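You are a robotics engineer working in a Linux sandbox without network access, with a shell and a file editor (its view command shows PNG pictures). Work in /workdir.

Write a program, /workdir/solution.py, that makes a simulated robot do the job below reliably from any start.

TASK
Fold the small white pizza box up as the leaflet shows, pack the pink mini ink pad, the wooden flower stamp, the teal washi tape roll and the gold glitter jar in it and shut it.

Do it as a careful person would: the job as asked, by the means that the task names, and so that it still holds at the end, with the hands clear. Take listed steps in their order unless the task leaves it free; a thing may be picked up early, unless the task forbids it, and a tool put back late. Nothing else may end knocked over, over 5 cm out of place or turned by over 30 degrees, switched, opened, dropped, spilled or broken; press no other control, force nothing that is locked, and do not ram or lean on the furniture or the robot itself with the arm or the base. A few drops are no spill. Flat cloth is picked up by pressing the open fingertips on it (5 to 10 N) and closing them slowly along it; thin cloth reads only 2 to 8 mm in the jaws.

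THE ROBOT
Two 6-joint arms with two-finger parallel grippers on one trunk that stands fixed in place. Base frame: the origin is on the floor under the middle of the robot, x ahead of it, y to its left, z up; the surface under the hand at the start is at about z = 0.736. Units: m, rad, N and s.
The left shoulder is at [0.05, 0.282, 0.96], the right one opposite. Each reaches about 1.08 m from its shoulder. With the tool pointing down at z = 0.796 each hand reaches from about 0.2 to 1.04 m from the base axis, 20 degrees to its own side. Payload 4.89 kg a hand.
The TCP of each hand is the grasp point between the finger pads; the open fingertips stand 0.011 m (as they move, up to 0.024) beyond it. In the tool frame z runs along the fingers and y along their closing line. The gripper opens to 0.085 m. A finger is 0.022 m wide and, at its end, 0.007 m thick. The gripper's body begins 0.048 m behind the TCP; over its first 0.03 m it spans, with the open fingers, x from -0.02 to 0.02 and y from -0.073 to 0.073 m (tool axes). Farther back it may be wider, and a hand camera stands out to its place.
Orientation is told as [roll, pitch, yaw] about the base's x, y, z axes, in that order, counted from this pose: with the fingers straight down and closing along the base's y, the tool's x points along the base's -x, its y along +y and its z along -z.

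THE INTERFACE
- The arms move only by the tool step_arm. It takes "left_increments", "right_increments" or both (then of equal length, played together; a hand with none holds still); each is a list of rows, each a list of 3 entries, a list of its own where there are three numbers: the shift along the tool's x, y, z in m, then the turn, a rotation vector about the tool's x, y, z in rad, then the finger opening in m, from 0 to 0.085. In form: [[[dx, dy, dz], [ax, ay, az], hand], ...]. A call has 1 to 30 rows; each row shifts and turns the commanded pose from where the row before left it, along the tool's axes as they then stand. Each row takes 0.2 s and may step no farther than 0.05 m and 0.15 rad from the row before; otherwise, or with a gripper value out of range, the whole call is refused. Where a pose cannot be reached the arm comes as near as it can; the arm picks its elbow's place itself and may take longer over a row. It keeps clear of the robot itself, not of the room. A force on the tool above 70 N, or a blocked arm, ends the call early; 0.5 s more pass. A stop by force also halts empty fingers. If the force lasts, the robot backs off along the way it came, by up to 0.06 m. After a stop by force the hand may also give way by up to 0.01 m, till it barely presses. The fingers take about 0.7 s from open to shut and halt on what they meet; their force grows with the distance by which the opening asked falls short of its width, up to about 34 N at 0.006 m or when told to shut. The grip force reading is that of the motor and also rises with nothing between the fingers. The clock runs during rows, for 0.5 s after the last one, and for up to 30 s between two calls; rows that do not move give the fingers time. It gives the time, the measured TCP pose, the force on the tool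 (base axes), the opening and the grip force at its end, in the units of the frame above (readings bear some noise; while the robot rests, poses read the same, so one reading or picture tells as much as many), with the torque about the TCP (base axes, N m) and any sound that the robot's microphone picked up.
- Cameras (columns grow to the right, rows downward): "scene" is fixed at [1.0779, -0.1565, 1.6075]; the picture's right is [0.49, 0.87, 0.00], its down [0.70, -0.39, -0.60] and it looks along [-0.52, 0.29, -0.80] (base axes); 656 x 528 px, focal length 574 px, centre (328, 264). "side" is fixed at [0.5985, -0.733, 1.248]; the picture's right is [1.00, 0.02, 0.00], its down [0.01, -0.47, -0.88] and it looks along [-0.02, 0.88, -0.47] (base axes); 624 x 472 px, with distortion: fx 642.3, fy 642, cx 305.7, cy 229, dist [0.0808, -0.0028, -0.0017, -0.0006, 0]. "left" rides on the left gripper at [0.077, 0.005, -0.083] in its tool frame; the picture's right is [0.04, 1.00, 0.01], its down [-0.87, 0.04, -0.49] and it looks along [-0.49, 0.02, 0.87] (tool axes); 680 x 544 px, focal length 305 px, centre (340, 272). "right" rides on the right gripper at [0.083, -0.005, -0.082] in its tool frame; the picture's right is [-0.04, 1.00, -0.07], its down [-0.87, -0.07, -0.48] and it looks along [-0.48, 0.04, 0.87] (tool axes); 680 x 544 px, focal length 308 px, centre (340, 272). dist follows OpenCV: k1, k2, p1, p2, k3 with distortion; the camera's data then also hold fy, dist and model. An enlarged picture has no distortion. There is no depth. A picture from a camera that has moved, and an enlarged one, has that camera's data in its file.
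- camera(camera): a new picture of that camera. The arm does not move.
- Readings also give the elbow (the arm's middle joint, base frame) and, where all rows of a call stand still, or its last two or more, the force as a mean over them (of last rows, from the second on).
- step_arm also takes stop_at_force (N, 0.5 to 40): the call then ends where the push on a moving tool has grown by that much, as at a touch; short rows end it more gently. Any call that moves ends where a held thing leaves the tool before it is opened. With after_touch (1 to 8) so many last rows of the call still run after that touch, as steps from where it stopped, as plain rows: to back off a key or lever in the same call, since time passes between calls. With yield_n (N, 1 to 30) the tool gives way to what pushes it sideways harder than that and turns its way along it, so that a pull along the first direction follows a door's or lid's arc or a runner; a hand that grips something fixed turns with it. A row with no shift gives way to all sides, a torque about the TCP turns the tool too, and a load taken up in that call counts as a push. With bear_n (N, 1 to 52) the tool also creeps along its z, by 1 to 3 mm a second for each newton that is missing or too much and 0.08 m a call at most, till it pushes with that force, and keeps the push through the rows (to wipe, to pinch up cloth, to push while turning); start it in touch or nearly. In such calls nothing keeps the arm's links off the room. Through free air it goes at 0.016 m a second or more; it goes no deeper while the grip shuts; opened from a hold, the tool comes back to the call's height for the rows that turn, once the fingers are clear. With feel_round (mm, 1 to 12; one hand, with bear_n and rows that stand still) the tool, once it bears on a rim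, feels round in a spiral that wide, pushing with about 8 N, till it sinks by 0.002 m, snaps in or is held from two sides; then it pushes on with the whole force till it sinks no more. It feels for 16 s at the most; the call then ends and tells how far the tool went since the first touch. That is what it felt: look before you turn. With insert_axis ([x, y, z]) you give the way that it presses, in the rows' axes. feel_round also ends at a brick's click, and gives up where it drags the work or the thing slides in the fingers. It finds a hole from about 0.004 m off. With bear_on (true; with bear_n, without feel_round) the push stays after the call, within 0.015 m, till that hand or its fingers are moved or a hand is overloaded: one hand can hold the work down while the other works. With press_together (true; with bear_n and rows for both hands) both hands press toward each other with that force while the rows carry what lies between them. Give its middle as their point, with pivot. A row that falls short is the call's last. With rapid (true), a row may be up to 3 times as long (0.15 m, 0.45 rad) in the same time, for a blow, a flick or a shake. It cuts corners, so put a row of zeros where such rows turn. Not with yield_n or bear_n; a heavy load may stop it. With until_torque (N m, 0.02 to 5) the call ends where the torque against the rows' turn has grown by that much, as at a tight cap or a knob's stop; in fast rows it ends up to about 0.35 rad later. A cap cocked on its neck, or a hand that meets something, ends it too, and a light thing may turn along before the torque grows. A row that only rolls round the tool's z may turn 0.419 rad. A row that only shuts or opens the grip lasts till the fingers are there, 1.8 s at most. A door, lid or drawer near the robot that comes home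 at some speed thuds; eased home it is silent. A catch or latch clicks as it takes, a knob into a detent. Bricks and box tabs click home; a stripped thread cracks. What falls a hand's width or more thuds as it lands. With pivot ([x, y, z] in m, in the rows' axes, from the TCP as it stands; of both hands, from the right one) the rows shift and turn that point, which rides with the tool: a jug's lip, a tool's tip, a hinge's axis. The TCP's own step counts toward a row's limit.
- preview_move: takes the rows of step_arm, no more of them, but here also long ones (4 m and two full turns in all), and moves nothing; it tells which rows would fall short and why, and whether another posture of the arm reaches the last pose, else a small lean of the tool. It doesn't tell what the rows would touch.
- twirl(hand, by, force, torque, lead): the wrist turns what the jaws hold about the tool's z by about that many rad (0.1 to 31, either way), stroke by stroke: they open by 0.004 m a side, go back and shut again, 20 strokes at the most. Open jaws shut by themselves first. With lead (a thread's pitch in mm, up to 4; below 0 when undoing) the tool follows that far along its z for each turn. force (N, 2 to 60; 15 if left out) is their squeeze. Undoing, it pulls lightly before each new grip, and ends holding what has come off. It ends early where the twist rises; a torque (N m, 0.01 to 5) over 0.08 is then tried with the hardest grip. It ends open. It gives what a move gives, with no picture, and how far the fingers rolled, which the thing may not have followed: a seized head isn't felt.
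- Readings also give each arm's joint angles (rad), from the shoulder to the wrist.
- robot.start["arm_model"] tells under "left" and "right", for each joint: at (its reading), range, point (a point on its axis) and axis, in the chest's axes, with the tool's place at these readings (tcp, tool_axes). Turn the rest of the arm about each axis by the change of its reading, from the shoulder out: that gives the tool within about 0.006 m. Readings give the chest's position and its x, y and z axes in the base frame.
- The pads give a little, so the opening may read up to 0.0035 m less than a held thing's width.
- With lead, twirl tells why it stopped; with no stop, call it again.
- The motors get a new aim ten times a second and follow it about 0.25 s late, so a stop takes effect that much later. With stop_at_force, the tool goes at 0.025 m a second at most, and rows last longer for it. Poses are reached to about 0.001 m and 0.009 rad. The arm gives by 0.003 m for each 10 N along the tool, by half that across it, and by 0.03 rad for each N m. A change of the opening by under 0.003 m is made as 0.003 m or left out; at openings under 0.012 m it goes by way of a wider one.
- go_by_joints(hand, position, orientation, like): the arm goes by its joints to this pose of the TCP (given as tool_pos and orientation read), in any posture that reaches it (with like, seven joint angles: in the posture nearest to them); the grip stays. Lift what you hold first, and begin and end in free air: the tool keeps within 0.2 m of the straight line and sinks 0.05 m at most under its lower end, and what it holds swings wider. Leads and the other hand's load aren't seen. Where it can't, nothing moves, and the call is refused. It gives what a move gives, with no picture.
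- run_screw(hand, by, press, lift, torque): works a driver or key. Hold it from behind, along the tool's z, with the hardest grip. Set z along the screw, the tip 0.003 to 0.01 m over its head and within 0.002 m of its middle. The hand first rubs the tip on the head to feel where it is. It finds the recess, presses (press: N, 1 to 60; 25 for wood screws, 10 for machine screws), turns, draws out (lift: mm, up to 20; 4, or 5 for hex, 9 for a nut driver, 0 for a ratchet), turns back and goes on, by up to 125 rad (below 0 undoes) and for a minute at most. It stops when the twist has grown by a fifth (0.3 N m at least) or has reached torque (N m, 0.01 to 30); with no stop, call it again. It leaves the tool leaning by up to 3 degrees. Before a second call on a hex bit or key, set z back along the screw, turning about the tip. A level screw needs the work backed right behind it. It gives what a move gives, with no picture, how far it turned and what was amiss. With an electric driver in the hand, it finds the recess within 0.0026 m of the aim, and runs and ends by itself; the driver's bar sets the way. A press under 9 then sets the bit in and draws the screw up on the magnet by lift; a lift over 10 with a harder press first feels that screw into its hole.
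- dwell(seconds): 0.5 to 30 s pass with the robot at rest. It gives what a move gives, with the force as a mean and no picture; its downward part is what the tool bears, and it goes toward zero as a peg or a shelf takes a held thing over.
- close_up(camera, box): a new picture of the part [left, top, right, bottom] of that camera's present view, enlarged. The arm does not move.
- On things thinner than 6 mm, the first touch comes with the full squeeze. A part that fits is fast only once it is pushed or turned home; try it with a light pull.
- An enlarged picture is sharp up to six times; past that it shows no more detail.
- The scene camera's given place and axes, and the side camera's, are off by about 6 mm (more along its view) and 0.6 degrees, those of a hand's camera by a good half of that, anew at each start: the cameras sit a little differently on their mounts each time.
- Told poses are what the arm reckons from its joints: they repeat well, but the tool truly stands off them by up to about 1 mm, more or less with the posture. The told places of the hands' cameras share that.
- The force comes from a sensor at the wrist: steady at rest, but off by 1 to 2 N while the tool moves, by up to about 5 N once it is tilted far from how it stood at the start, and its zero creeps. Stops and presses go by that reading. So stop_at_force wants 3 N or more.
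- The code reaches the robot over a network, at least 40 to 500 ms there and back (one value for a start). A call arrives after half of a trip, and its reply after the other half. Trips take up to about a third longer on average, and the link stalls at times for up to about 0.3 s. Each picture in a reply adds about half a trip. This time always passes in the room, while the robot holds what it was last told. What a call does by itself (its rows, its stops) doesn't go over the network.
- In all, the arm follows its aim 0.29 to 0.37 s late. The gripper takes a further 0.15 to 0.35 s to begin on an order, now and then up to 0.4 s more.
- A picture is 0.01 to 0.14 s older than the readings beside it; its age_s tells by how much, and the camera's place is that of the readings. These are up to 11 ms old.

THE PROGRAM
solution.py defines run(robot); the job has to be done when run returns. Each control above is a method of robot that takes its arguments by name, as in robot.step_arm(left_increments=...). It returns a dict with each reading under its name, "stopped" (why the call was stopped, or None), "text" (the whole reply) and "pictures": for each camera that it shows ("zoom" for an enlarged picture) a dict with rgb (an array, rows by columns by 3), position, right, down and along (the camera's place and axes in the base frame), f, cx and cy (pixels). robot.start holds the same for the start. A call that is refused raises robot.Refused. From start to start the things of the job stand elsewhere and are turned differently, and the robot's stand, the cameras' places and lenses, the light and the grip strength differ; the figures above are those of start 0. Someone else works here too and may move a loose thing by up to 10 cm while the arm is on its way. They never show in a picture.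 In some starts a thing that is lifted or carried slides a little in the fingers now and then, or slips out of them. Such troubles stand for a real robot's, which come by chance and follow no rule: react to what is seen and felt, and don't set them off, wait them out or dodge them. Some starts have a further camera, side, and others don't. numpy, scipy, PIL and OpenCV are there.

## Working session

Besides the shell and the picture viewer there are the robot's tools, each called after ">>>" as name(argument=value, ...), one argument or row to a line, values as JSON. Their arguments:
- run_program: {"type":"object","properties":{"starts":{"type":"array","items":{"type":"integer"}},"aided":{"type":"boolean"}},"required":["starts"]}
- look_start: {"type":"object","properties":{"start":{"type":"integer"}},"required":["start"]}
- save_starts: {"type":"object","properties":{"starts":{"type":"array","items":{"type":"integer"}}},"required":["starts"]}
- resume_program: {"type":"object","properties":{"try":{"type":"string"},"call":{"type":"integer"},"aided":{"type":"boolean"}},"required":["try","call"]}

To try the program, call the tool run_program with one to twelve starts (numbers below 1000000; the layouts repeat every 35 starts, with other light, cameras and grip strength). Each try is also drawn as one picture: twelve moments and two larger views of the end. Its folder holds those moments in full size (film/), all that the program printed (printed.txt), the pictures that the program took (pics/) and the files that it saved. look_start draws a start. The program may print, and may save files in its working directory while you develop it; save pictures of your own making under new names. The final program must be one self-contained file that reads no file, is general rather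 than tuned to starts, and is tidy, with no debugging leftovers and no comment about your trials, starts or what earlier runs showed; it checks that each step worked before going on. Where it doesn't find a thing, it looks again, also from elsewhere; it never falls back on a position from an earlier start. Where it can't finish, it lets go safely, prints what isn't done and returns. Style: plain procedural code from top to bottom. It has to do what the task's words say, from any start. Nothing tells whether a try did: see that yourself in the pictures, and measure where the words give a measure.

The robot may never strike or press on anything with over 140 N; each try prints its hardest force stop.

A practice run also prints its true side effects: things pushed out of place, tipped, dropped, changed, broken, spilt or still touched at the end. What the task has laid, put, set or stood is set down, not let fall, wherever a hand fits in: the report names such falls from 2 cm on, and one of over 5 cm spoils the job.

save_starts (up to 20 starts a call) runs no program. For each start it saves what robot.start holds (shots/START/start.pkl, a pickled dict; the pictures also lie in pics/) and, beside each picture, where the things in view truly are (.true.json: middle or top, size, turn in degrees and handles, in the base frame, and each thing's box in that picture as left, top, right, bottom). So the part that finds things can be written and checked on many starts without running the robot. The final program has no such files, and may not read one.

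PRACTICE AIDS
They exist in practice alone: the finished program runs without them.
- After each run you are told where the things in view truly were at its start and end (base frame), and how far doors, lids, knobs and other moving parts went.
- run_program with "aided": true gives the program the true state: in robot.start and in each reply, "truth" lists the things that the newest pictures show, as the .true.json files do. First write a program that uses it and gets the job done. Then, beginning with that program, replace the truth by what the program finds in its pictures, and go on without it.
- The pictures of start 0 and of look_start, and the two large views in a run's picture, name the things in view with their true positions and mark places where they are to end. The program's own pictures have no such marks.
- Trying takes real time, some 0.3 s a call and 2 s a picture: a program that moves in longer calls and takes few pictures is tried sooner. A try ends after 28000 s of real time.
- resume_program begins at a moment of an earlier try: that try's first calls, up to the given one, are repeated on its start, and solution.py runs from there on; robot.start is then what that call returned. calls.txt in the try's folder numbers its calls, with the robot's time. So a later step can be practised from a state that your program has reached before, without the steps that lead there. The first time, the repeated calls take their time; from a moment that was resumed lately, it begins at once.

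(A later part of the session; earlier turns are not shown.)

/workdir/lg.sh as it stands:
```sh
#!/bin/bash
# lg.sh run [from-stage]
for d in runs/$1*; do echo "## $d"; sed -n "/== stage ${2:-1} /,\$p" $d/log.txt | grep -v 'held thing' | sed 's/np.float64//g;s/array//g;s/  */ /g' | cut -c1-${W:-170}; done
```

```bash
cd /workdir && cat src/d_table.py
```

```text
# ---------------------------------------------------------------- looking

def take_view(hand):
    picture = call('camera', camera=HANDS[hand])['pictures'][HANDS[hand]]
    return make_view(hand, picture, *measured(hand), state['aims'][hand][2])


def views_from(poses, height):
    with suppress(Blocked):
        travel({hand: within_reach(hand, pose) for hand, pose in poses.items()}, height)
    call('dwell', seconds=0.5)
    return [take_view(hand) for hand in poses]


def views_of_box(y=0, height=100):
    """Pictures of the box from its left and from its right."""
    ahead = np.clip(state['box'][3] + 90, -20, 25)
    return views_from({hand: world_pose(to_world((0, y, 185)) - 90 * heading(ahead + 90 * hand), OPEN,
                                        ahead + 90 * hand, 27) for hand in HANDS}, height)


def search_box(views, names, yaws, guesses=(), height=False):
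    """The best fit anywhere in the pictures. Once its back wall is bent, the box lies on its floor or on its lid."""
    folds, fits = state['folds'], []
    for _ in {folds['floor'], folds['back']}:
        fits += [fit_box(views, pose, names, height) for pose in (*guesses, *box_candidates(views, names, yaws))]
        folds.update(floor=folds['back'], back=folds['floor'])
    return max(fits, key=lambda fit: fit[2])


def measure_fold(views, name):
    """Sets a crease to the angle at which its rim matches the pictures best, in doubt near the expected one."""
    angles, scores = np.arange(-12.0, 126.0), []
    for angle in angles:
        shown, sure = rim_scores(views, state['box'], {**state['folds'], name: angle}, SHOWN_BY.get(name, [name]))
        scores.append((shown - 0.25 - 0.15 * sure).sum())
    favour = (1 + 0.5 * np.exp(-((angles - state['folds'][name]) / 15) ** 4)) * np.where(abs(angles) < 8, 0.6, 1)
    angle = angles[(ndimage.gaussian_filter1d(scores, 1).clip(1) * favour).argmax()]
    state['folds'][name] = angle * (angle > 11)


def look(firm, unsure=(), y=0, height=100):
    """Finds the box by its firm panels, anywhere on the table if need be, then measures the unsure creases."""
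    yaws = state['box'][3] + np.arange(-60, 61, 3)
    for least in (0.64, 0.6, 0.55):
        views = views_of_box(y, height)
        pose, folds, match = fit_box(views, state['box'], firm)
        if match < 0.72:
            pose, folds, match = search_box(views, firm, yaws, [state['box']])
        near = match > least and length(pose[:2] - state['box'][:2]) < 40
        if match < least:
            pose, folds, match = search_box(survey(), firm, yaws, [state['box']])
        if match > 0.55:
            state['box'] = pose
            state['folds'].update(floor=folds['floor'], back=folds['back'])
        if near:
            state['folds'].update(folds)
            for name in unsure:
                measure_fold(views, name)
            return views
    raise Unfinished('the box is not to be found')


def survey():
    """Pictures of the whole table from high above."""
    return [view for x, lean in ((510, -30), (600, 0), (785, 22))
            for view in views_from({hand: world_pose((x, -250 * hand, state['box'][2] + 330), OPEN, 0, lean)
                                    for hand in HANDS}, 250)]


def map_table(views):
    """Finds the table's front edge, and each cell's distance from whatever else stands on the table."""
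    points, detail, yellow, seen = map_points(state['box'][2], 2), 0, 0, 1e-15
    for view in views:
        pixels = project(view, points)
        colour = np.log(sample(view['rgb'], pixels) + 20)
        sharp = length(cv2.GaussianBlur(colour, (0, 0), 0.8) - cv2.GaussianBlur(colour, (0, 0), 2.5))
        weight = in_picture(view, pixels) / length(points - view['eye']) ** 3
        tint = cv2.GaussianBlur(colour @ YELLOW, (0, 0), 1.5)
        yellow = yellow + (tint - np.percentile(tint[weight > 0], 35)) * weight
        detail, seen = detail + ndimage.maximum_filter(sharp, 3) * weight, seen + weight
    detail, yellow, points = (detail / seen)[::2, ::2], (yellow / seen)[::2, ::2], map_points(state['box'][2])

    middle = to_world((0, 66, 0))
    angle, back, aside = np.meshgrid(np.arange(-35, 35, 0.5), np.arange(0, 500, 4), np.arange(-500, 400, 10),
                                     indexing='ij')
    lines = np.stack([middle[0] - back * cos(angle) - aside * sin(angle),
                      middle[1] - back * sin(angle) + aside * cos(angle)], -1)
    cover = on_map(np.minimum(detail / 0.12, 1), lines).mean(2)
    nearest = np.flatnonzero(cover.max(0) > 0.8 * cover.max())[0]
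    i, j = np.unravel_index(ndimage.uniform_filter(cover, 3)[:, :nearest + 6].argmax(), cover[:, :nearest + 6].shape)
    state['edge'] = heading(angle[i, j, 0])[:2], middle @ heading(angle[i, j, 0]) - back[i, j, 0]

    card = np.zeros(MAP_SHAPE, np.uint8)
    for panel in PANELS.values():
        corners = (to_world(np.pad(panel['hull'], ((0, 0), (0, 1))))[:, :2] - MAP_CORNER) / MAP_CELL
        cv2.fillConvexPoly(card, corners[:, ::-1].round().astype(np.int32), 1)
    things = (detail > 0.07) | (yellow > 0.25)
    things &= (on_table(points) > 24) & (ndimage.distance_transform_edt(card == 0) > 3.5)
    taken = np.zeros(MAP_SHAPE, np.uint8)
    for contour in cv2.findContours(things.astype(np.uint8), cv2.RETR_EXTERNAL, cv2.CHAIN_APPROX_NONE)[0]:
        if len(contour) > 30:
            hull, oblong = cv2.convexHull(contour), cv2.boxPoints(cv2.minAreaRect(contour)).round().astype(np.int32)
            cv2.fillConvexPoly(taken, oblong if cv2.contourArea(hull) > 0.85 * cv2.contourArea(oblong) else hull, 1)
    state['room'] = MAP_CELL * (ndimage.distance_transform_edt(1 - taken) - ndimage.distance_transform_edt(taken))


def on_map(cells, points):
    return ndimage.map_coordinates(cells, np.moveaxis((points[..., :2] - MAP_CORNER) / MAP_CELL, -1, 0),
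                                   order=1, mode='nearest')


def on_table(points):
    """How far points lie behind the table's front edge."""
    return points[..., :2] @ state['edge'][0] - state['edge'][1]


def feel_table_height():
    """Lowers a fingertip onto the blank until the arm gives."""
    spot = to_world((0, 30, 0))
    azimuth = bearing(spot - arm_base(LEFT)) - np.interp(length((spot - arm_base(LEFT))[:2]), [450, 750], [80, 20])
    high, low = (world_pose(spot + UP * z, 0, azimuth, 27, spot=(11, 0)) for z in (17, -11))
    with suppress(Blocked):
        travel({LEFT: high, RIGHT: world_pose((500, -300, spot[2] + 300), OPEN, 45, 10)}, 300)
        for share in np.arange(1, 10) / 9:
            move(LEFT, blend(high, low, share))
            if (measured(LEFT)[0] - state['aims'][LEFT][0])[2] > 2:
                return fingertip(LEFT, (11, 0))[2] - 3
    return None


def find_blank():
    """Finds the flat blank, feels the table's height on it and trues up the hand cameras by it."""
    reaches = (20, 14, 14, 8, 4, 2.5, 2)
    for least in (0.68, 0.66, 0.62, 0.58):
        state['mounts'] = {hand: np.zeros(6) for hand in HANDS}
        views = survey()
        pose = search_box(views, PANELS, np.arange(-270.0, 90.0, 3), height=True)[0]
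        pose, _, match = fit_box(views, pose, PANELS, height=True, mounts=True, reaches=reaches)
        if match < least:
            continue
        state['box'] = pose
        felt = feel_table_height()
        pose[2] = felt or pose[2]
        near = views_of_box(y=30)
        state['box'] = fit_box(views + near, pose, PANELS, mounts=True, reaches=reaches[2:])[0]
        if felt and min(rim_match(some, state['box'], state['folds'], PANELS) for some in (views, near)) > least:
            map_table(views)
            return
    raise Unfinished('the flat box is not to be found')


# ---------------------------------------------------------------- sliding the box to where it can be worked on

def mirrored(*points):
    return np.array([(side * x, y, 0.0) for x, y in points for side in HANDS])


TRAY_OUTLINE = [(78, y) for y in range(-84, 125, 26)]
LID_OUTLINE = [(95, 146), (104, 163), (104, 193), (104, 224), (104, 255), (80, 280), (55, 305), (18, 305)]
BLANK_OUTLINE = [(24, -167), (72, -167), (105, -128)] + [(116, y) for y in range(-107, 125, 28)] + LID_OUTLINE
# Notches in the blank's right half: a point of each of their two edges, and the way the edge faces.
NOTCHES = [([(90, 124.3, 0), (88, 136, 0)], [90, -42]), ([(90, -128, 0), (73.6, -133, 0)], [-90, -4])]

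# For each part of the job: the room it needs, the points that must be on the table, and where the wrists go.
NEEDS = {
    'sides': (mirrored(*BLANK_OUTLINE, (140, -12), (140, 12)), mirrored((60, -60)),
              {hand: [(150 * hand, 0, 0), (125 * hand, -115, 0), (125 * hand, 115, 0)] for hand in HANDS}),
    'front': (mirrored(*TRAY_OUTLINE, *LID_OUTLINE, (75, -120), (72, -167)), mirrored((10, -135)),
              {LEFT: [(-180, -77, 0), (-125, 40, 0)], RIGHT: [(0, -200, 0), (0, -45, 0)]}),
    'lid': (mirrored(*TRAY_OUTLINE, *LID_OUTLINE, (122, 185), (20, 322)), mirrored((60, 15)),
            {LEFT: [(-150, 185, 0), (-15, 338, 0)], RIGHT: [(130, 185, 0), (75, 140, 0), (0, -220, 0), (0, 95, 0)]}),
    'packing': (mirrored(*TRAY_OUTLINE, (75, 180), (75, 240), (20, 270)), mirrored((70, -78)),
                {LEFT: [(-80, 245, 0), (-80, -135, 0)], RIGHT: [(-35, 35, 0), (150, 110, 0), (200, -78, 0)]}),
}


def shortfall(job, places, yaw):
    """How many mm of room, table and reach a job lacks with the box at each of the places."""
    outline, support, wrists = NEEDS[job]

    def placed(points):
        return places[..., None, :2] + (np.asarray(points, float) @ turn(UP, yaw).T)[:, :2]

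    return ((8 - on_map(state['room'], placed(outline))).clip(0).max(-1) + (-on_table(placed(support))).clip(0).max(-1)
            + sum(out_of_reach(hand, placed(wrists[hand])).max(-1) for hand in HANDS) * 1.5)


def straight_ahead(places):
    """The direction halfway between the two arms' directions to a place."""
    return sum(bearing(places[..., :2] - arm_base(hand)[:2]) for hand in HANDS) / 2


def best_pose(weights):
    """The pose, with the lid pointing away from the robot, that best suits the weighted jobs."""
    places, yaws = state['box'][:2] + 8.0 * (np.indices((81, 81)).reshape(2, -1).T - 40), np.arange(-102, -69, 4)
    costs = [sum(weight * shortfall(job, places, yaw) for job, weight in weights.items())
             + 0.03 * length(places - state['box'][:2]) + 0.3 * abs(yaw + 90 - 0.5 * straight_ahead(places))
             for yaw in yaws]
    k, i = np.unravel_index(np.argmin(costs), np.shape(costs))
    return np.r_[places[i], state['box'][2], yaws[k]]


def sliding_path(goal):
    """Poses from the blank's to the goal that keep it on the table and clear of other things."""
    count = int(max(abs(goal[3] - state['box'][3]) / 5, length(goal[:2] - state['box'][:2]) / 15)) + 3
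    path, outline = np.linspace(state['box'], goal, count), mirrored(*BLANK_OUTLINE)

    def bent(change):
        return path + np.pad(change.reshape(-1, 2), ((1, 1), (0, 2)))

    def costs(change):
        rims = np.array([to_world(outline, pose) for pose in bent(change)])
        middles = np.array([to_world((0, 66, 0), pose) for pose in bent(change)])
        return np.r_[np.diff(middles, axis=0).ravel(), 2 * (12 - on_map(state['room'], rims)).clip(0).ravel(),
                     (110 - on_table(middles)).clip(0)]

    return bent(least_squares(costs, np.zeros(2 * count - 4), x_scale=20, max_nfev=40).x)


def in_notch(hand, notch, side, jaw, pose, play=0.6, z=0):
    """The pose in which one open finger stands in a notch; unlike shut fingers it gives when it grazes the table."""
    points, normals = np.array(notch[0]) * (side, 1, 1), np.array([heading(way) for way in notch[1]]) * (side, 1, 1)
    azimuth = 10 + hand * (65 + np.clip(wrap(hand * (bearing((0, 66, 0) - points[0]) + pose[3] - 10) - 65), -50, 50))
    section = np.array([(x, y, 0) for x in (-11, 11) for y in (-3.5, 3.5)]) @ turn(UP, azimuth - pose[3]).T
    spot = np.linalg.solve(normals[:, :2], (normals * points).sum(1) - (section @ normals.T).min(0) + play)
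    return world_pose(to_world((*spot, z), pose), OPEN, azimuth, roll=-5 * jaw, spot=(0, jaw * (OPEN / 2 + 3.5)))


def sliding_strain(grip, path):
    """At each pose, by how much the hands are too near each other, out of reach, or over other things."""
    wrists, lack = {}, 0
    for hand, (notch, side, jaw) in grip.items():
        poses = [in_notch(hand, notch, side, jaw, pose) for pose in path]
        wrists[hand] = np.array([wrist_of(pose) for pose in poses])
        fingers = np.array([[tcp + 50 * way * axes[:, 1] for way in HANDS] for tcp, axes, _ in poses])
        lack += out_of_reach(hand, wrists[hand]) + (20 - on_map(state['room'], fingers)).clip(0).max(1)
    apart = (wrists[LEFT] - wrists[RIGHT]) @ heading(straight_ahead(path[0]) + 90)
    return np.maximum(200 - apart, 2 * lack) - apart / 100


def sliding_grip(path, barred):
    """How far along the path the blank can be led in one go, and each hand's notch, its side and the finger."""
    grips = [{LEFT: (NOTCHES[left], side, jaws[0]), RIGHT: (NOTCHES[right], -side, jaws[1])}
             for (left, right), side, *jaws in product(((0, 0), (0, 1), (1, 0)), HANDS, HANDS, HANDS)]
    strains = np.maximum.accumulate([sliding_strain(grip, path) + 25 * barred.count(grip) for grip in grips], axis=1)
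    for allowed in (10, 30, 45):
        count = (strains.min(0) < allowed).sum()
        if count > 2:
            break
    return count, grips[strains[:, count - 1].argmin()]


def turn_blank():
    """Leads the flat blank into the working pose with a fingertip in a notch on either side."""
    def fingers(poses, play, z):
        return {hand: [in_notch(hand, *grip[hand], pose, play, low[hand] + z) for pose in poses] for hand in HANDS}

    goal, low, barred = best_pose({**dict.fromkeys(NEEDS, 0.15), 'sides': 1}), dict.fromkeys(HANDS, 0), []
    for _ in range(14):
        if abs(goal[3] - state['box'][3]) < 6 and length(goal[:2] - state['box'][:2]) < 12:
            return
        path = sliding_path(goal)
        count, grip = sliding_grip(path[:13], barred)
        if count < 2:
            break
        barred.append(grip)
        with suppress(Blocked):
            travel({hand: poses[0] for hand, poses in fingers(path[:1], 3.5, 6).items()}, 90)
            for hand in HANDS:
                low[hand] = graze(hand, partial(in_notch, hand, *grip[hand], path[0], 3.5))
            barred.clear()
            with suppress(Blocked):
                move_hands(fingers(path[:count], 0.6, -0.5), step=10, wait=2, stop_at_force=20)
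            reached = np.argmin(sum(length([pose[0] for pose in poses] - measured(hand)[0])
                                    for hand, poses in fingers(path, 0.6, 0).items()))
            state['box'] = path[reached]
            move_hands(fingers([path[reached]], 3.5, 5), step=6)
        look(PANELS, y=30)
    if abs(goal[3] - state['box'][3]) > 20:
        raise Unfinished('the flat box cannot be turned to face the robot')


def make_room_for(job, firm):
    """Slides the box by its left wall or wing if the next job cannot be done where it lies."""
    def grip(gap):
        return box_pose((-71, 185, 14) if state['folds']['floor'] else (-78, 10, 16), gap, 90, 10)

    for _ in range(3):
        goal = best_pose({job: 1})
        gain = shortfall(job, state['box'], state['box'][3]) - shortfall(job, goal, goal[3])
        if gain < 8 and abs(goal[3] - state['box'][3]) < 15:
            return
        with suppress(Blocked):
            stand_back(RIGHT)
            travel({LEFT: grip(30)}, 110)
            set_gap(LEFT, 0)
            state['box'] = goal
            move(LEFT, grip(0), step=8, wait=2)
        set_gap(LEFT, 30)
        look(firm, y=60, height=170)
```

View /workdir/tmp/a.png

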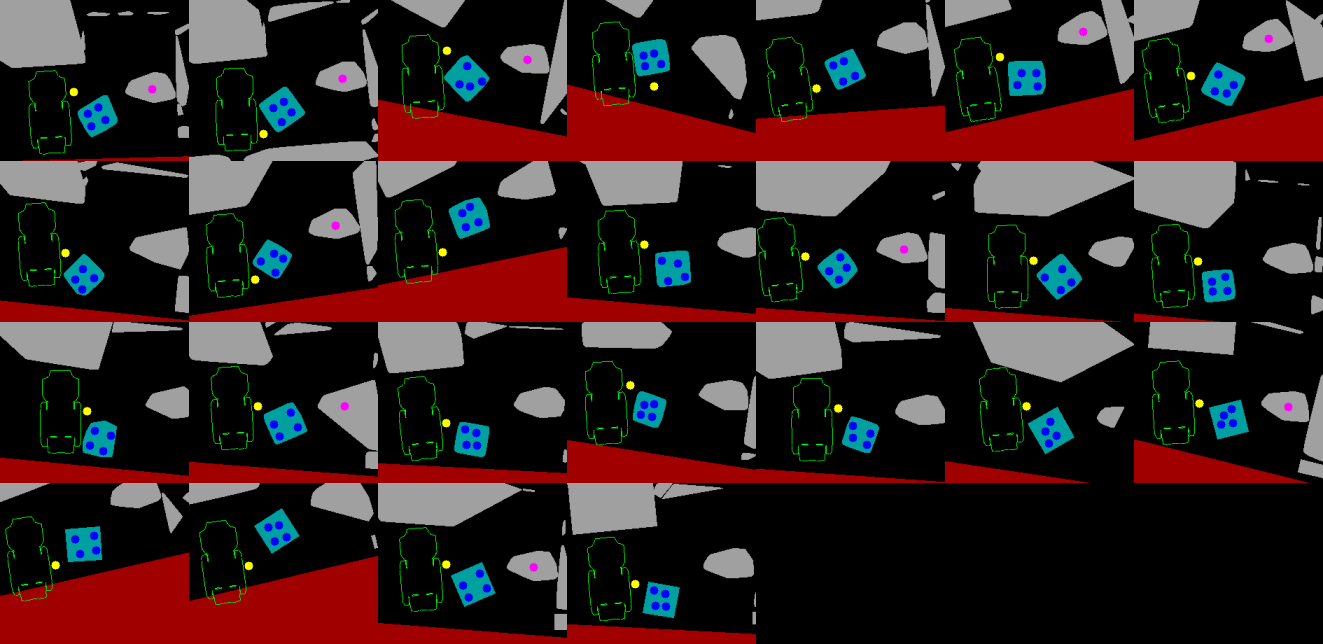

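```bash
cd /workdir && cat src/e_fold.py src/g_shut.py
```

```text
# ---------------------------------------------------------------- folding

LID_PANELS = ['back', 'lid', 'flap', *both('wing')]
FRONT_PANELS = ['front', 'top', 'inner']
FLAT_AFTER_SIDES = ['floor', *FRONT_PANELS, *LID_PANELS]
FLAT_AFTER_FRONT = ['floor', *LID_PANELS]
TRAY_PANELS = both('side', 'back ear')
OPEN_BOX = ['floor', *TRAY_PANELS, *LID_PANELS]


def pad_pose(hand, crease, way, out, z, lean=0):
    """One finger's rubber pad faces a crease from beyond it, so far out and so high."""
    jaw = 1 if abs(wrap(way - 10 * hand)) < 90 else -1
    return box_pose(np.r_[crease, z] + out * heading(way), 40, way + 90 * jaw, lean, 10 * jaw, (11, -20 * jaw))


def lift_edge(hand, crease, way, width, squeeze):
    """Presses a pad against the cut edge of a flat panel and takes it up by friction; tells if it came along."""
    def pad(out, z):
        return pad_pose(hand, crease, way, out, z)

    travel({hand: pad(width + 6, 7)})
    free = reading(hand, 'ft_force')
    low = graze(hand, lambda z: pad(width + 5, z))
    squeeze = press(hand, lambda depth: pad(width - depth, low), squeeze, 1.3 * squeeze)
    arc = [pad(width * cos(a) - squeeze, low + 0.3 + 0.92 * width * sin(a)) for a in range(4, 53, 4)]
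    move(hand, *arc, step=10, wait=1)
    felt = length(reading(hand, 'ft_force') - free) > 4
    move(hand, pad(width + 10, 32), pad(width + 10, 55), step=15)
    return felt


def fold_over(hand, crease, way, width, angle, seconds):
    """Folds a lifted panel well past upright and keeps it there, for it springs back by about half."""
    def pad(out, z):
        return pad_pose(hand, crease, way, out, z, 8)

    def arc(a):
        return pad((width - 7) * cos(a) + 1.5 * sin(a), 1.5 + (width - 7) * sin(a) - 1.5 * cos(a))

    travel({hand: pad(width + 7, 5)})
    move(hand, pad(0.88 * width, 5), pad(0.66 * width, 0.4 * width), *map(arc, np.linspace(60, angle, 8)), step=6)
    call('dwell', seconds=seconds)
    move(hand, *map(arc, np.linspace(angle, 50, 6)), pad(30, 60), step=10)


def fold_panel(name, hand, crease, way, width, angle, rest, holder, firm):
    """Lifts a panel and folds it over to the angle, until it rests about where it should."""
    folds = state['folds']
    for attempt in range(7):
        with suppress(Blocked):
            hold_down(-hand, *holder)
            if folds[name] < 17:
                folds[name] = 28 * lift_edge(hand, crease, way, width, 17 + attempt / 2)
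            else:
                fold_over(hand, crease, way, width, angle, 12 if rest > 70 else 0.5)
                folds[name] = rest
        look([panel for panel in firm if panel != name], [name], y=min(crease[1], 230))
        if folds[name] >= rest - 3 - attempt:
            return
    raise Unfinished('a panel of the box does not stay folded')


def sweep_ear(side, end, start, angle):
    """Swings the ear at the front (-1) or back (+1) end of a side wall inward with the shut fingers."""
    tilt = min(state['folds']['side', side], 88)
    up_wall, off_wall = np.array([side * cos(tilt), 0, sin(tilt)]), np.array([-side * sin(tilt), 0, cos(tilt)])
    along_wall, corner = np.array([0, end, 0]), np.array([76.5 * side, 78.2 * end, 1.5])

    def finger(a, height=13):
        point = (corner + height * up_wall + 30 * (along_wall * cos(a) + off_wall * sin(a))
                 - 13.5 * (off_wall * cos(a) - along_wall * sin(a)))
        return box_pose(point, 0, inward(side), 12)

    travel({side: finger(start)})
    move(side, *map(finger, np.linspace(start, angle, 17)), step=10, wait=2)
    move(side, *map(finger, (125, 95, 65)), finger(60, 65), step=15)


def nudge_side(side, x):
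    def finger(x, z):
        return box_pose((x * side, 0, z), 0, inward(side), 12, spot=(-11, 0))

    travel({side: finger(100, 28)})
    move(side, finger(x, 28), step=6, wait=8)
    move(side, finger(95, 28), finger(95, 70), step=20)


def fold_ears(side):
    folds, ears = state['folds'], {-1: ('front ear', side), 1: ('back ear', side)}
    for attempt in range(4):
        with suppress(Blocked):
            hold_down(-side, -30 * side, 0, gap=50)
            for end, ear in ears.items():
                if folds[ear] < 70:
                    sweep_ear(side, end, max(folds[ear], 0) - 32, 156 + 4 * attempt)
                    folds[ear] = 80
            nudge_side(side, 75.5 - 1.5 * attempt)
        look(FLAT_AFTER_SIDES, [('side', side), *ears.values()])
        if folds['side', side] >= 80 - attempt and min(folds[ear] for ear in ears.values()) >= 70 - 4 * attempt:
            return
    raise Unfinished('an ear does not stay folded in')


def on_inner_wall(front, top, inner, along, off):
    """The y and z of a point so far along the inner wall and so far off its outer face."""
    point = np.array([-81.6, 1.5])
    for angle, width in ((front, 39.1), (front + top, 6.6), (front + top + inner, along)):
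        point = point + width * np.array([-cos(angle), sin(angle)])
    return point - off * np.array([sin(angle), cos(angle)])


def rolling_finger(y, z, gap=0, roll=0):
    return box_pose((0, y, z), gap, inward(RIGHT), roll=roll, spot=(0, -gap / 2))


def raise_front_wall():
    """Gets under the lifted inner wall and pushes the front wall up by it."""
    travel({RIGHT: rolling_finger(-182, 5)})
    move(RIGHT, *[rolling_finger(y, z) for y, z in ((-171, 5), (-164, 16), (-156.7, 22), (-148, 24), (-140, 25))],
         step=4, wait=1)
    rising = [on_inner_wall(front, 14, inner, along, 8) - (5, 7.5)
              for front, inner, along in ((12, 72, 25), (35, 70, 27), (60, 70, 28), (72, 73, 28), (77, 81, 28))]
    move(RIGHT, *[rolling_finger(*point) for point in rising], rolling_finger(*rising[-1], 0, 5), step=5, wait=1)
    for gap in (13, 20, 28):
        move(RIGHT, rolling_finger(*rising[-1], gap, 5), step=2, wait=1)


def catch_front_wall():
    """Stands a front wall that has sprung half open up again with the rear finger."""
    travel({RIGHT: rolling_finger(-50, 48, 75, -20)})
    move(RIGHT, rolling_finger(-30, 54, 75, -20), rolling_finger(-16, 62, 75, -20), step=4)
    for gap in (65, 55, 46, 38, 32):
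        move(RIGHT, rolling_finger(-86.5 + gap * cos(20), 37 + gap * sin(20), gap, -20), step=4, wait=1)


def roll_inner_wall():
    """With the jaws astride the front wall, turns the inner wall down over the ears."""
    for a, roll, back in ((0, -15, 3), (15, -20, 3), (30, -20, 2.5), (42, -15, 1.5), (52, -10, 0), (62, -5, 0),
                          (71, 0, 0)):
        y, z = -80.5 + 24 * cos(a) + 1.5 * sin(a) + a / 18, 46 - 26 * sin(a) + 1.5 * cos(a) - a / 18
        move(RIGHT, rolling_finger(y - back, z, (y + 84) / cos(roll), roll), step=3, wait=2)


def lock_front_wall():
    """Squeezes the double wall while the other hand bears on its top, until the tabs click into their slots."""
    clicks = state['clicks']
    move(RIGHT, box_pose((0, -75, 10), 24, inward(RIGHT)), step=3, wait=1)
    move(RIGHT, box_pose((0, -78.2, 11), 0, inward(RIGHT)), wait=4)
    above, pressed = (box_pose((-58, -77, z), 0, inward(LEFT), 30, spot=(11, 0)) for z in (50, 34))
    travel({LEFT: box_pose((-85, 30, 70), 0, inward(LEFT), 30)})
    travel({LEFT: above})
    move(LEFT, pressed, step=2, wait=1)
    for _ in range(6):
        set_gap(RIGHT, 12.5)
        if state['clicks'] >= clicks + 2:
            break
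        set_gap(RIGHT, 0)
    move(LEFT, raised(above, 75))
    set_gap(RIGHT, 40)


def fold_front():
    folds, clicks = state['folds'], state['clicks']
    for attempt in range(7):
        with suppress(Blocked):
            hold_down(LEFT, -5, 40, force=34 if folds['inner'] < 15 else 24)
            if folds['inner'] < 15:
                folds['inner'] = 26 * lift_edge(RIGHT, (0, -122.7), -90, 41.3, 18 + attempt / 2)
            else:
                (catch_front_wall if folds['front'] else raise_front_wall)()
                folds.update(front=52, top=33, inner=73)
                roll_inner_wall()
                lock_front_wall()
        if state['clicks'] > clicks:
            folds.update(front=89.5, top=80, inner=99)
            look(LID_PANELS, both('side', 'back ear'))
            return
        look([*FLAT_AFTER_FRONT, *both('side', 'back ear')], [] if folds['front'] else ['inner'], y=-110)
    raise Unfinished('the front wall is not locked')


def tray_finger(angle, radius, below, roll):
    """The rear finger's pad meets the tilted tray's front edge, with its tip so far below that."""
    point = 0, 81.6 - radius * cos(angle) + below * sin(roll), 2 + radius * sin(angle) - below * cos(roll)
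    return box_pose(point, 70, inward(RIGHT), roll=-roll, spot=(0, 35))


def fold_back_wall():
    """With the lid held down, stands the tray on its back wall; the box then lies on its lid."""
    folds = state['folds']
    for _ in range(4):
        bent = max(folds['back'], folds['floor'])
        with suppress(Blocked):
            hold_down(LEFT, -10, 205, height=170)
            if bent < 15:
                travel({RIGHT: tray_finger(0, 177, -4, 10)})
                move(RIGHT, tray_finger(0, 160, -4, 10), step=4, wait=1)
                move(RIGHT, *[tray_finger(a, 160 + a / 25, -4, 10) for a in range(5, 56, 5)], step=20, wait=5)
                move(RIGHT, tray_finger(35, 163, -4, 10), tray_finger(22, 167, -4, 10), step=12)
                move(RIGHT, tray_finger(20, 185, 0, 30), step=12)
            else:
                travel({RIGHT: tray_finger(bent, 185, 0, 30)}, 170)
            start = max(bent, 20) - 5
            move(RIGHT, tray_finger(start, 185, 18, 30), tray_finger(start, 165, 18, 30), step=8)
            arc = [tray_finger(a, 165, np.interp(a, [45, 99], [18, 30]), np.interp(a, [40, 80], [30, 10]))
                   for a in np.linspace(start, 99, 18)]
            move(RIGHT, *arc, step=20)
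            call('dwell', seconds=20)
            move(RIGHT, *arc[:2:-1], tray_finger(35, 190, 18, 30), tray_finger(48, 200, 0, 10), step=20)
        folds.update(floor=42, back=0)
        views = views_of_box(150, 185)
        if fit_box(views, state['box'], LID_PANELS)[2] < 0.45:
            folds.update(floor=0, back=25)
            look(TRAY_PANELS, ['back'], y=60)
        else:
            look(LID_PANELS, ['floor'], y=150)
        if max(folds['floor'], folds['back']) > 32:
            return
    raise Unfinished('the back wall does not stay folded')


def tip_back():
    """Lays the tray back on its floor."""
    def finger(a):
        point = 20, 81.6 - 110 * cos(a) + 6 * sin(a), 1.5 + 110 * sin(a) + 6 * cos(a)
        return box_pose(point, 0, inward(RIGHT), 27, spot=(11, 0))

    for _ in range(4):
        if not state['folds']['floor']:
            return
        with suppress(Blocked):
            travel({RIGHT: finger(65)}, 160)
            move(RIGHT, *map(finger, range(60, -1, -5)), step=8)
            state['folds'].update(floor=0, back=state['folds']['floor'])
        look(OPEN_BOX, y=60)
    raise Unfinished('the box does not stand on its floor')


def fold_box():
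    find_blank()
    turn_blank()
    for side in (RIGHT, LEFT):
        fold_panel(('side', side), side, (76.5 * side, 0), 90 - 90 * side, 39.5, 154, 85, (-50 * side, 0, 70),
                   FLAT_AFTER_SIDES)
    for side in HANDS:
        fold_ears(side)
    make_room_for('front', FLAT_AFTER_SIDES)
    fold_front()
    make_room_for('lid', LID_PANELS)
    fold_back_wall()
    for side in (RIGHT, LEFT):
        fold_panel(('wing', side), side, (72.35 * side, 185), 90 - 90 * side, 31.15, 168, 93, (-30 * side, 195, 70),
                   OPEN_BOX)
    fold_panel('flap', LEFT, (-15, 273.7), 90, 30.8, 115, 55, (20, 190, 0, 32), OPEN_BOX)
    make_room_for('packing', OPEN_BOX)
    tip_back()


# ---------------------------------------------------------------- shutting the lid

SHUT_HEIGHT = 44.0


def on_lid(angle, along, off):
    """The y and z of a point so far along the lid and off its outer face; the back wall goes up first."""
    back = min(angle, 90)
    return np.array([81.6 + 39.1 * cos(back) + along * cos(angle) + off * sin(angle),
                     1.5 + 39.1 * sin(back) + along * sin(angle) - off * cos(angle)])


def lid_finger(y, z, roll=-10, gap=80):
    """The left hand is open, and its rear finger leads the lid."""
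    return box_pose((-14, y, z), gap, inward(LEFT), 15, roll, (0, gap / 2))


def steady_finger(x, y, z, gap=0):
    return box_pose((x, y, z), gap, inward(RIGHT), 35)


def swing_lid():
    """The right hand holds the box by its front wall until the lid is well over."""
    back, lid = state['folds']['back'], state['folds']['lid']
    start = np.degrees(np.arccos((39.1 * cos(back) + 153 * cos(back + lid) + 14) / 192.1))
    rising = [lid_finger(*on_lid(angle, 153, 2) - (0, 22), np.interp(angle, [35, 60], [-4, -10]))
              for angle in np.linspace(start, 90, 12)]
    travel({RIGHT: steady_finger(45, -78.2, 24, 24), LEFT: rising[0]}, 172 + lid / 2)
    set_gap(RIGHT, 0)
    move(LEFT, *rising, *[lid_finger(*on_lid(angle, 131, 1.5)) for angle in range(95, 136, 5)], step=20, wait=1)
    set_gap(RIGHT, 22)
    move(RIGHT, steady_finger(70, -78, 58, 22), steady_finger(170, -90, 90, 22), step=15)
    move(LEFT, *[lid_finger(*on_lid(angle, 131, 1.5)) for angle in range(140, 163, 5)], step=20, wait=1)


def tuck_flap():
    """With the right hand behind the back wall, the left one's front finger bends the flap in as the lid goes down."""
    def tuck(y, ajar, roll, gap):
        return lid_finger(y, 45.5 + (81.6 - y) * np.tan(np.radians(ajar)), roll, gap)

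    move(RIGHT, steady_finger(170, 130, 70), steady_finger(20, 125, 60), steady_finger(-5, 115, 28))
    move(RIGHT, steady_finger(-5, 94, 28), step=6, wait=1)
    for stage in ((-36, 15, 17, 80), (-36, 15, 17, 60), (-8, 15, 17, 60), (-8, 11, 14, 60), (-8, 7, 9, 60),
                  (-8, 4, 5, 64), (-10, 2, 2, 72), (-15, -2, -4, 75)):
        move(LEFT, tuck(*stage), step=3, wait=2)
    move(LEFT, raised(state['aims'][LEFT], 85), step=6)
    move(RIGHT, steady_finger(20, 125, 40), steady_finger(150, 130, 70), step=15)


def press_lid():
    above, home = (box_pose((0, -45, z), 60, 90) for z in (75, 38))
    stand_back(RIGHT)
    travel({LEFT: above}, 120)
    move(LEFT, home, step=3, stop_at_force=12)


def distance_from_edge():
    return on_table(to_world(mirrored((78, -84)))).min()


def push_from_edge():
    """Pushes the shut box by its front wall until it stands well on the table."""
    def fingers(y):
        return box_pose((0, y, 14), 70, 90, spot=(-11, 0))

    stand_back(RIGHT)
    travel({LEFT: fingers(-120)}, 120)
    state['box'][:3] = to_world((0, 35 - distance_from_edge(), 0))
    move(LEFT, fingers(-83), fingers(-100), step=5, stop_at_force=8)


def lid_height(views):
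    """The height at which the two hands' pictures agree on the lid's print; zero if they do nowhere."""
    heights, agreement = np.arange(36, 60, 0.5), []
    for height in heights:
        prints = [from_above(view, state['box'], 45, height)[1] @ (1, 0, -1) for view in views]
        agreement.append(np.corrcoef(prints[0].ravel(), prints[1].ravel())[0, 1])
    return heights[np.argmax(agreement)] * (max(agreement) > 0.7)


def shut_box():
    height = 0
    for _ in range(6):
        with suppress(Blocked):
            if not height:
                swing_lid()
                tuck_flap()
            elif height > SHUT_HEIGHT:
                press_lid()
            else:
                push_from_edge()
        height = lid_height(views_of_box(height=190))
        if 0 < height <= SHUT_HEIGHT and distance_from_edge() > 20:
            return
        if not height:
            state['folds'].update(back=51, lid=51)
            look(OPEN_BOX, height=200)
    raise Unfinished('the lid does not stay shut')
```

```bash
cd /workdir && python3 mk.py 066_start130 16 && cat mk.py && cat an.py | head -40
```

```text
runs/066_start130/state_16.pkl call 335
# python3 mk.py [final | RUNDIRPREFIX STAGE] ; optional env X=dev/extra.py appended
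import sys,glob,zlib,base64,pickle,os
src=''.join(open(f).read() for f in sorted(glob.glob('src/*.py')))
if sys.argv[1:]!=['final']:
    res='_RESUME=None\n'
    if len(sys.argv)>2:
        f=glob.glob(f'runs/{sys.argv[1]}*/state_{sys.argv[2]}.pkl'); f=min(f,key=len); raw=open(f,'rb').read(); print(f,'call',pickle.loads(raw)['n'])
        res=f'import pickle,zlib,base64\n_RESUME=pickle.loads(zlib.decompress(base64.b64decode({base64.b64encode(zlib.compress(raw))!r})))\n'
    src+=res+open('dev/shim.py').read()+(open(os.environ['X']).read() if os.environ.get('X') else '')
open('solution.py','w').write(src); compile(src,'s','exec')
import sys,glob,re
NORM={'find_blank':0,'turn_blank':1,'fold_panel':2,'fold_ears':1,'make_room_for':0,'fold_front':2,'fold_back_wall':1,'tip_back':1,'pack_things':5,'shut_box':0}
for d in sorted(glob.glob(f'runs/{sys.argv[1]}*')):
    L=open(d+'/log.txt').read().split('== stage ')[1:]; out=[]
    for s in L:
        k,name=s.split()[:2]; n=s.count('look d'); ev=[]
        if n!=NORM[name]: ev.append(f'looks{n}')
        for l in s.split('\n'):
            if '>>' in l and 'held thing' not in l and 'click' not in l: ev.append(l.split()[0]+' '+l.split('>>')[1][3:60])
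            if 'held thing' in l and name=='pack_things': ev.append(l.split()[0]+'LOST')
            m=re.search(r'look d \[(.*?)\] q(\S+)',l)
            if m:
                v=[float(x) for x in m.group(1).split()]
                if max(map(abs,v[:2]))>9 or abs(v[2])>3: ev.append(l.split()[0]+f' moved{[round(x) for x in v]}')
                if float(m.group(2))<.73: ev.append('q'+m.group(2))
        if name=='shut_box': ev.append('h'+','.join(re.findall(r'lid_height (\S+)',s)))
        if name=='find_blank' and s.count('search_box')>1: ev.append('again')
        if ev: out.append(f'{k}:{name[:9]} '+' '.join(ev))
    T=open(d+'/trace.txt').read(); F=[(sum(float(x)**2 for x in f.split())**.5,l.split()[0]) for l in T.split('\n') for f in re.findall(r'F\[(.*?)\]',l)]
    print(d[5:],f'Fmax{max(F)[0]:.0f}@{max(F)[1]}','; '.join(out))
```

>>> resume_program(
  try="066_start130",
  call=335,
  aided=true,
)

```text
start 130: the program ran to its end; ended at 1223 s after 142 calls; force stops 0; side effects: none; picture: runs/067_start130/film.png
truly, at the start (base frame, m): small white pizza box middle [0.556, 0.129, 0.751], turned 3.0 degrees; pink mini ink pad middle [0.6, -0.202, 0.769], turned -57.0 degrees; small white pizza box inside top [0.556, 0.131, 0.752], turned 3.0 degrees; wooden flower stamp middle [0.516, -0.243, 0.77], turned 176.0 degrees; teal washi tape roll middle [0.535, -0.107, 0.768], turned -103.0 degrees; gold glitter jar middle [0.465, -0.138, 0.772], turned -119.0 degrees; small white pizza box back wall middle [0.552, 0.23, 0.751], turned to -0.0 degrees (shut 90.0, open 0.0); small white pizza box right back ear middle [0.647, 0.234, 0.751], turned to 0.0 degrees (shut 90.0, open 0.0); small white pizza box right side middle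 [0.652, 0.134, 0.751], turned to 0.0 degrees (shut 90.0, open 0.0); flowered tea towel middle [0.637, -0.512, 0.771], its own corners [[0.631, -0.362, 0.75], [0.692, -0.494, 0.752], [0.575, -0.589, 0.751], [0.657, -0.512, 0.813]], 22% lying open; small white pizza box left back ear middle [0.456, 0.225, 0.751], turned to 0.0 degrees (shut 90.0, open 0.0); small white pizza box lid middle [0.547, 0.326, 0.751], turned to 0.0 degrees (shut 90.0, open 0.0); small white pizza box right lid wing middle [0.634, 0.333, 0.751], turned to 0.0 degrees (shut 90.0, open 0.0); small white pizza box left side middle [0.46, 0.125, 0.751], turned to 0.0 degrees (shut 90.0, open 0.0); small goods board middle [0.536, -0.166, 0.754], turned -157.0 degrees; small white pizza box left lid wing middle [0.46, 0.325, 0.751], turned to 0.0 degrees (shut 90.0, open 0.0)
truly, at the end (base frame, m): small white pizza box middle [0.551, 0.134, 0.751], turned -85.0 degrees; pink mini ink pad middle [0.583, 0.165, 0.764], turned -85.0 degrees; small white pizza box inside top [0.552, 0.134, 0.752], turned -85.0 degrees; wooden flower stamp middle [0.515, 0.168, 0.764], turned -85.0 degrees; teal washi tape roll middle [0.522, 0.102, 0.763], turned -148.0 degrees; gold glitter jar middle [0.589, 0.096, 0.766], turned -75.0 degrees; small white pizza box left lid wing middle [0.549, 0.204, 0.772], turned to 96.3 degrees (shut 90.0, open 0.0); small white pizza box right lid wing middle [0.562, 0.064, 0.772], turned to 95.4 degrees (shut 90.0, open 0.0); small white pizza box left side middle [0.544, 0.21, 0.771], turned to 89.3 degrees (shut 90.0, open 0.0); small white pizza box right side middle [0.558, 0.057, 0.771], turned to 89.3 degrees (shut 90.0, open 0.0); small white pizza box lid middle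 [0.557, 0.134, 0.787], turned to 94.4 degrees (shut 90.0, open 0.0); small white pizza box left back ear middle [0.623, 0.195, 0.77], turned to 90.9 degrees (shut 90.0, open 0.0); small white pizza box right back ear middle [0.633, 0.087, 0.77], turned to 90.8 degrees (shut 90.0, open 0.0); small white pizza box wall top middle [0.472, 0.127, 0.791], turned to 78.5 degrees (shut 90.0, open 0.0); small white pizza box left front ear middle [0.468, 0.179, 0.771], turned to 89.5 degrees (shut 90.0, open 0.0); small white pizza box right front ear middle [0.477, 0.074, 0.771], turned to 89.5 degrees (shut 90.0, open 0.0)
truly, parts that move: small white pizza box back wall turns from 90 (shut) to 0 (open) degrees: -0 at the start, -0.6 to 90.6 on the way, 87.8 at the end; small white pizza box right back ear turns from 90 (shut) to 0 (open) degrees: 0 at the start, -18.1 to 155 on the way, 90.8 at the end; small white pizza box right side turns from 90 (shut) to 0 (open) degrees: 0 at the start, 0 to 142.3 on the way, 89.3 at the end; small white pizza box left back ear turns from 90 (shut) to 0 (open) degrees: 0 at the start, -23.9 to 153.6 on the way, 90.9 at the end; small white pizza box lid turns from 90 (shut) to 0 (open) degrees: 0 at the start, 0 to 94.4 on the way, 94.4 at the end; small white pizza box right lid wing turns from 90 (shut) to 0 (open) degrees: 0 at the start, 0 to 159.7 on the way, 95.4 at the end; small white pizza box left side turns from 90 (shut) to 0 (open) degrees: 0 at the start, 0 to 144.4 on the way, 89.3 at the end; small white pizza box left lid wing turns from 90 (shut) to 0 (open) degrees: 0 at the start, 0 to 161.1 on the way, 96.3 at the end
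The box is folded, packed and shut.
```

```bash
cd /workdir && python3 an.py 067; ./lg.sh 067_start130 16 | cut -c1-170 | head -50
```

```text
067_start130 Fmax11@464 16:pack_thin looks6 [402LOST; 17:shut_box h40.0
## runs/067_start130
[335 825s] == stage 16 pack_things () [557.2 132.4 748.9 -85.1]
[349 842s] spot 400 g85/2 t87/1 i83/1 s77/1
[354 870s] look d [ 0.5 -0. 0. ] q0.88 | LS88 RS88 LBE84 RBE84 LFE90 RFE90 WT81 IW98 LW96 RW96 true [-0.6 0.4 2.1] y-85 t0
[354 870s] spot 62
[354 870s] best_pose [557.6 132.4 748.9 -86. ]
[359 888s] spot 150 t92/0 g90/0
[359 888s] footing 8.0
[359 888s] pack tape roll [ 8. 50. 41.8]
[373 927s] look d [-0.3 0.1 0. ] q0.88 | LS88 RS88 LBE84 RBE84 LFE90 RFE90 WT81 IW98 LW96 RW96 true [-0.4 0.7 2.1] y-85 t0
[373 927s] spot 62 t72/1
[373 927s] best_pose [557.3 132.5 748.9 -86. ]
[378 945s] spot 150 g90/0
[378 945s] footing 8.0
[378 945s] pack glitter jar [ 8. 50. 33.2]
[392 983s] look d [ 0.4 0. -0. ] q0.88 | LS88 RS88 LBE84 RBE84 LFE90 RFE90 WT81 IW98 LW96 RW96 true [-0.4 0.4 2.1] y-85 t0
[392 983s] spot 62 t72/1 g76/1
[392 983s] best_pose [557.7 132.6 748.9 -86. ]
[397 1001s] spot 150 i89/0 s75/0
[397 1001s] footing 8.0
[397 1001s] pack ink pad [ 7.9 35. 53. ]
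[408 1031s] look d [ 0. -0.1 0. ] q0.87 | LS88 RS88 LBE84 RBE84 LFE90 RFE90 WT81 IW98 LW96 RW96 true [-0.6 0.4 2.1] y-85 t0
[408 1031s] spot 62 t72/1 g80/1
[408 1031s] best_pose [557.7 132.4 748.9 -86. ]
[413 1049s] spot 150 i92/1 s74/1
[413 1049s] footing 8.0
[413 1049s] pack ink pad [ 7.9 35. 53. ]
[428 1091s] look d [-0. 0.2 -0. ] q0.84 | LS88 RS88 LBE84 RBE84 LFE90 RFE90 WT81 IW98 LW96 RW96 true [-0.4 0.4 2.1] y-85 t0
[428 1091s] spot 62 t72/1 i73/1 g90/1
[428 1091s] best_pose [557.6 132.6 748.9 -86. ]
[434 1111s] spot 150 s75/1
[434 1111s] footing 8.0
[434 1111s] pack stamp [ 7.5 0. 32. ]
[449 1150s] look d [-0.1 -0.2 0.1] q0.82 | LS88 RS88 LBE84 RBE84 LFE90 RFE90 WT81 IW98 LW96 RW96 true [-0.6 0.6 2.1] y-85 t0
[449 1150s] spot 62 t73/1 i72/1 s88/2 g90/1
[449 1150s] best_pose [557.5 132.4 748.9 -86. ]
[449 1150s] == stage 17 shut_box () [557.5 132.4 748.9 -84.9]
[473 1216s] lid_height 40.0
```

View /workdir/runs/067_start130/film.png

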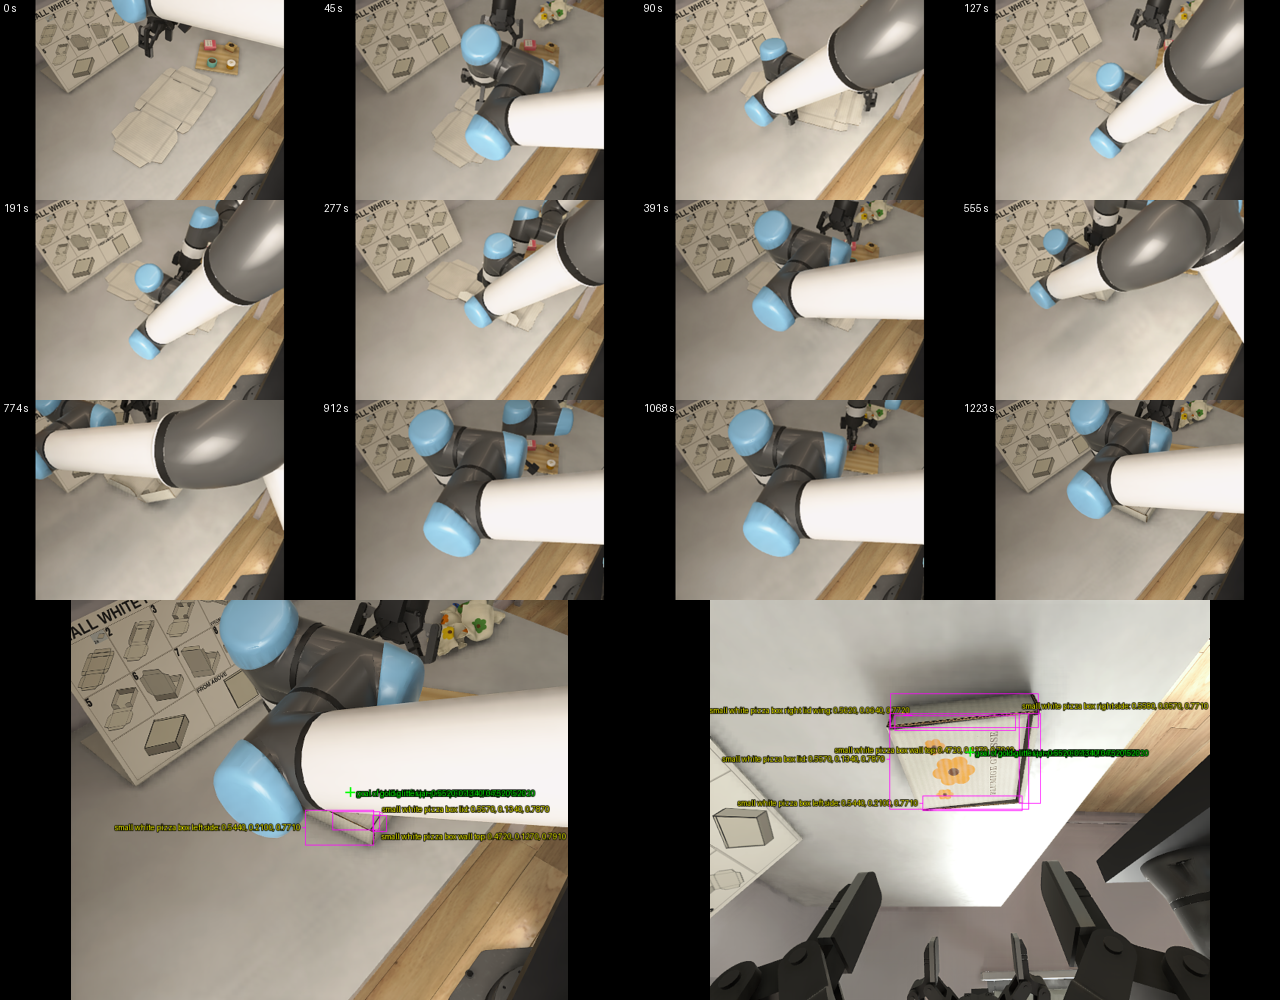

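>>> resume_program(
  try="066_start130",
  call=426,
  aided=true,
)

```text
start 130: the program ran to its end; ended at 1267 s after 69 calls; force stops 0; side effects: none; picture: runs/068_start130/film.png
truly, at the start (base frame, m): small white pizza box middle [0.556, 0.129, 0.751], turned 3.0 degrees; pink mini ink pad middle [0.6, -0.202, 0.769], turned -57.0 degrees; small white pizza box inside top [0.556, 0.131, 0.752], turned 3.0 degrees; wooden flower stamp middle [0.516, -0.243, 0.77], turned 176.0 degrees; teal washi tape roll middle [0.535, -0.107, 0.768], turned -103.0 degrees; gold glitter jar middle [0.465, -0.138, 0.772], turned -119.0 degrees; small white pizza box back wall middle [0.552, 0.23, 0.751], turned to -0.0 degrees (shut 90.0, open 0.0); small white pizza box right back ear middle [0.647, 0.234, 0.751], turned to 0.0 degrees (shut 90.0, open 0.0); small white pizza box right side middle [0.652, 0.134, 0.751], turned to 0.0 degrees (shut 90.0, open 0.0); flowered tea towel middle [0.637, -0.512, 0.771], its own corners [[0.631, -0.362, 0.75], [0.692, -0.494, 0.752], [0.575, -0.589, 0.751], [0.657, -0.512, 0.813]], 22% lying open; small white pizza box left back ear middle [0.456, 0.225, 0.751], turned to 0.0 degrees (shut 90.0, open 0.0); small white pizza box lid middle [0.547, 0.326, 0.751], turned to 0.0 degrees (shut 90.0, open 0.0); small white pizza box right lid wing middle [0.634, 0.333, 0.751], turned to 0.0 degrees (shut 90.0, open 0.0); small white pizza box left side middle [0.46, 0.125, 0.751], turned to 0.0 degrees (shut 90.0, open 0.0); small goods board middle [0.536, -0.166, 0.754], turned -157.0 degrees; small white pizza box left lid wing middle [0.46, 0.325, 0.751], turned to 0.0 degrees (shut 90.0, open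 0.0)
truly, at the end (base frame, m): small white pizza box middle [0.55, 0.134, 0.751], turned -85.0 degrees; pink mini ink pad middle [0.581, 0.165, 0.764], turned -87.0 degrees; small white pizza box inside top [0.551, 0.134, 0.752], turned -85.0 degrees; wooden flower stamp middle [0.513, 0.168, 0.764], turned -86.0 degrees; teal washi tape roll middle [0.517, 0.105, 0.763], turned -149.0 degrees; gold glitter jar middle [0.588, 0.096, 0.766], turned -75.0 degrees; small white pizza box left lid wing middle [0.548, 0.204, 0.774], turned to 96.2 degrees (shut 90.0, open 0.0); small white pizza box right lid wing middle [0.56, 0.064, 0.774], turned to 95.4 degrees (shut 90.0, open 0.0); small white pizza box left side middle [0.543, 0.21, 0.771], turned to 89.0 degrees (shut 90.0, open 0.0); small white pizza box right side middle [0.556, 0.057, 0.771], turned to 89.0 degrees (shut 90.0, open 0.0); small white pizza box lid middle [0.556, 0.134, 0.789], turned to 93.2 degrees (shut 90.0, open 0.0); small white pizza box left back ear middle [0.623, 0.194, 0.771], turned to 90.8 degrees (shut 90.0, open 0.0); small white pizza box right back ear middle [0.632, 0.086, 0.771], turned to 90.8 degrees (shut 90.0, open 0.0); small white pizza box wall top middle [0.471, 0.127, 0.791], turned to 78.5 degrees (shut 90.0, open 0.0); small white pizza box lid flap middle [0.479, 0.128, 0.772], turned to 86.4 degrees (shut 90.0, open 0.0); small white pizza box back wall middle [0.632, 0.14, 0.771], turned to 87.7 degrees (shut 90.0, open 0.0)
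truly, parts that move: small white pizza box back wall turns from 90 (shut) to 0 (open) degrees: -0 at the start, -0 to 90.6 on the way, 87.7 at the end; small white pizza box right back ear turns from 90 (shut) to 0 (open) degrees: 0 at the start, 0 to 92.6 on the way, 90.8 at the end; small white pizza box right side turns from 90 (shut) to 0 (open) degrees: 0 at the start, 0 to 89 on the way, 89 at the end; small white pizza box left back ear turns from 90 (shut) to 0 (open) degrees: 0 at the start, 0 to 92.6 on the way, 90.8 at the end; small white pizza box lid turns from 90 (shut) to 0 (open) degrees: 0 at the start, 0 to 93.2 on the way, 93.2 at the end; small white pizza box right lid wing turns from 90 (shut) to 0 (open) degrees: 0 at the start, 0 to 95.5 on the way, 95.4 at the end; small white pizza box left side turns from 90 (shut) to 0 (open) degrees: 0 at the start, 0 to 89 on the way, 89 at the end; small white pizza box left lid wing turns from 90 (shut) to 0 (open) degrees: 0 at the start, 0 to 96.4 on the way, 96.2 at the end
The box is folded, packed and shut.
```

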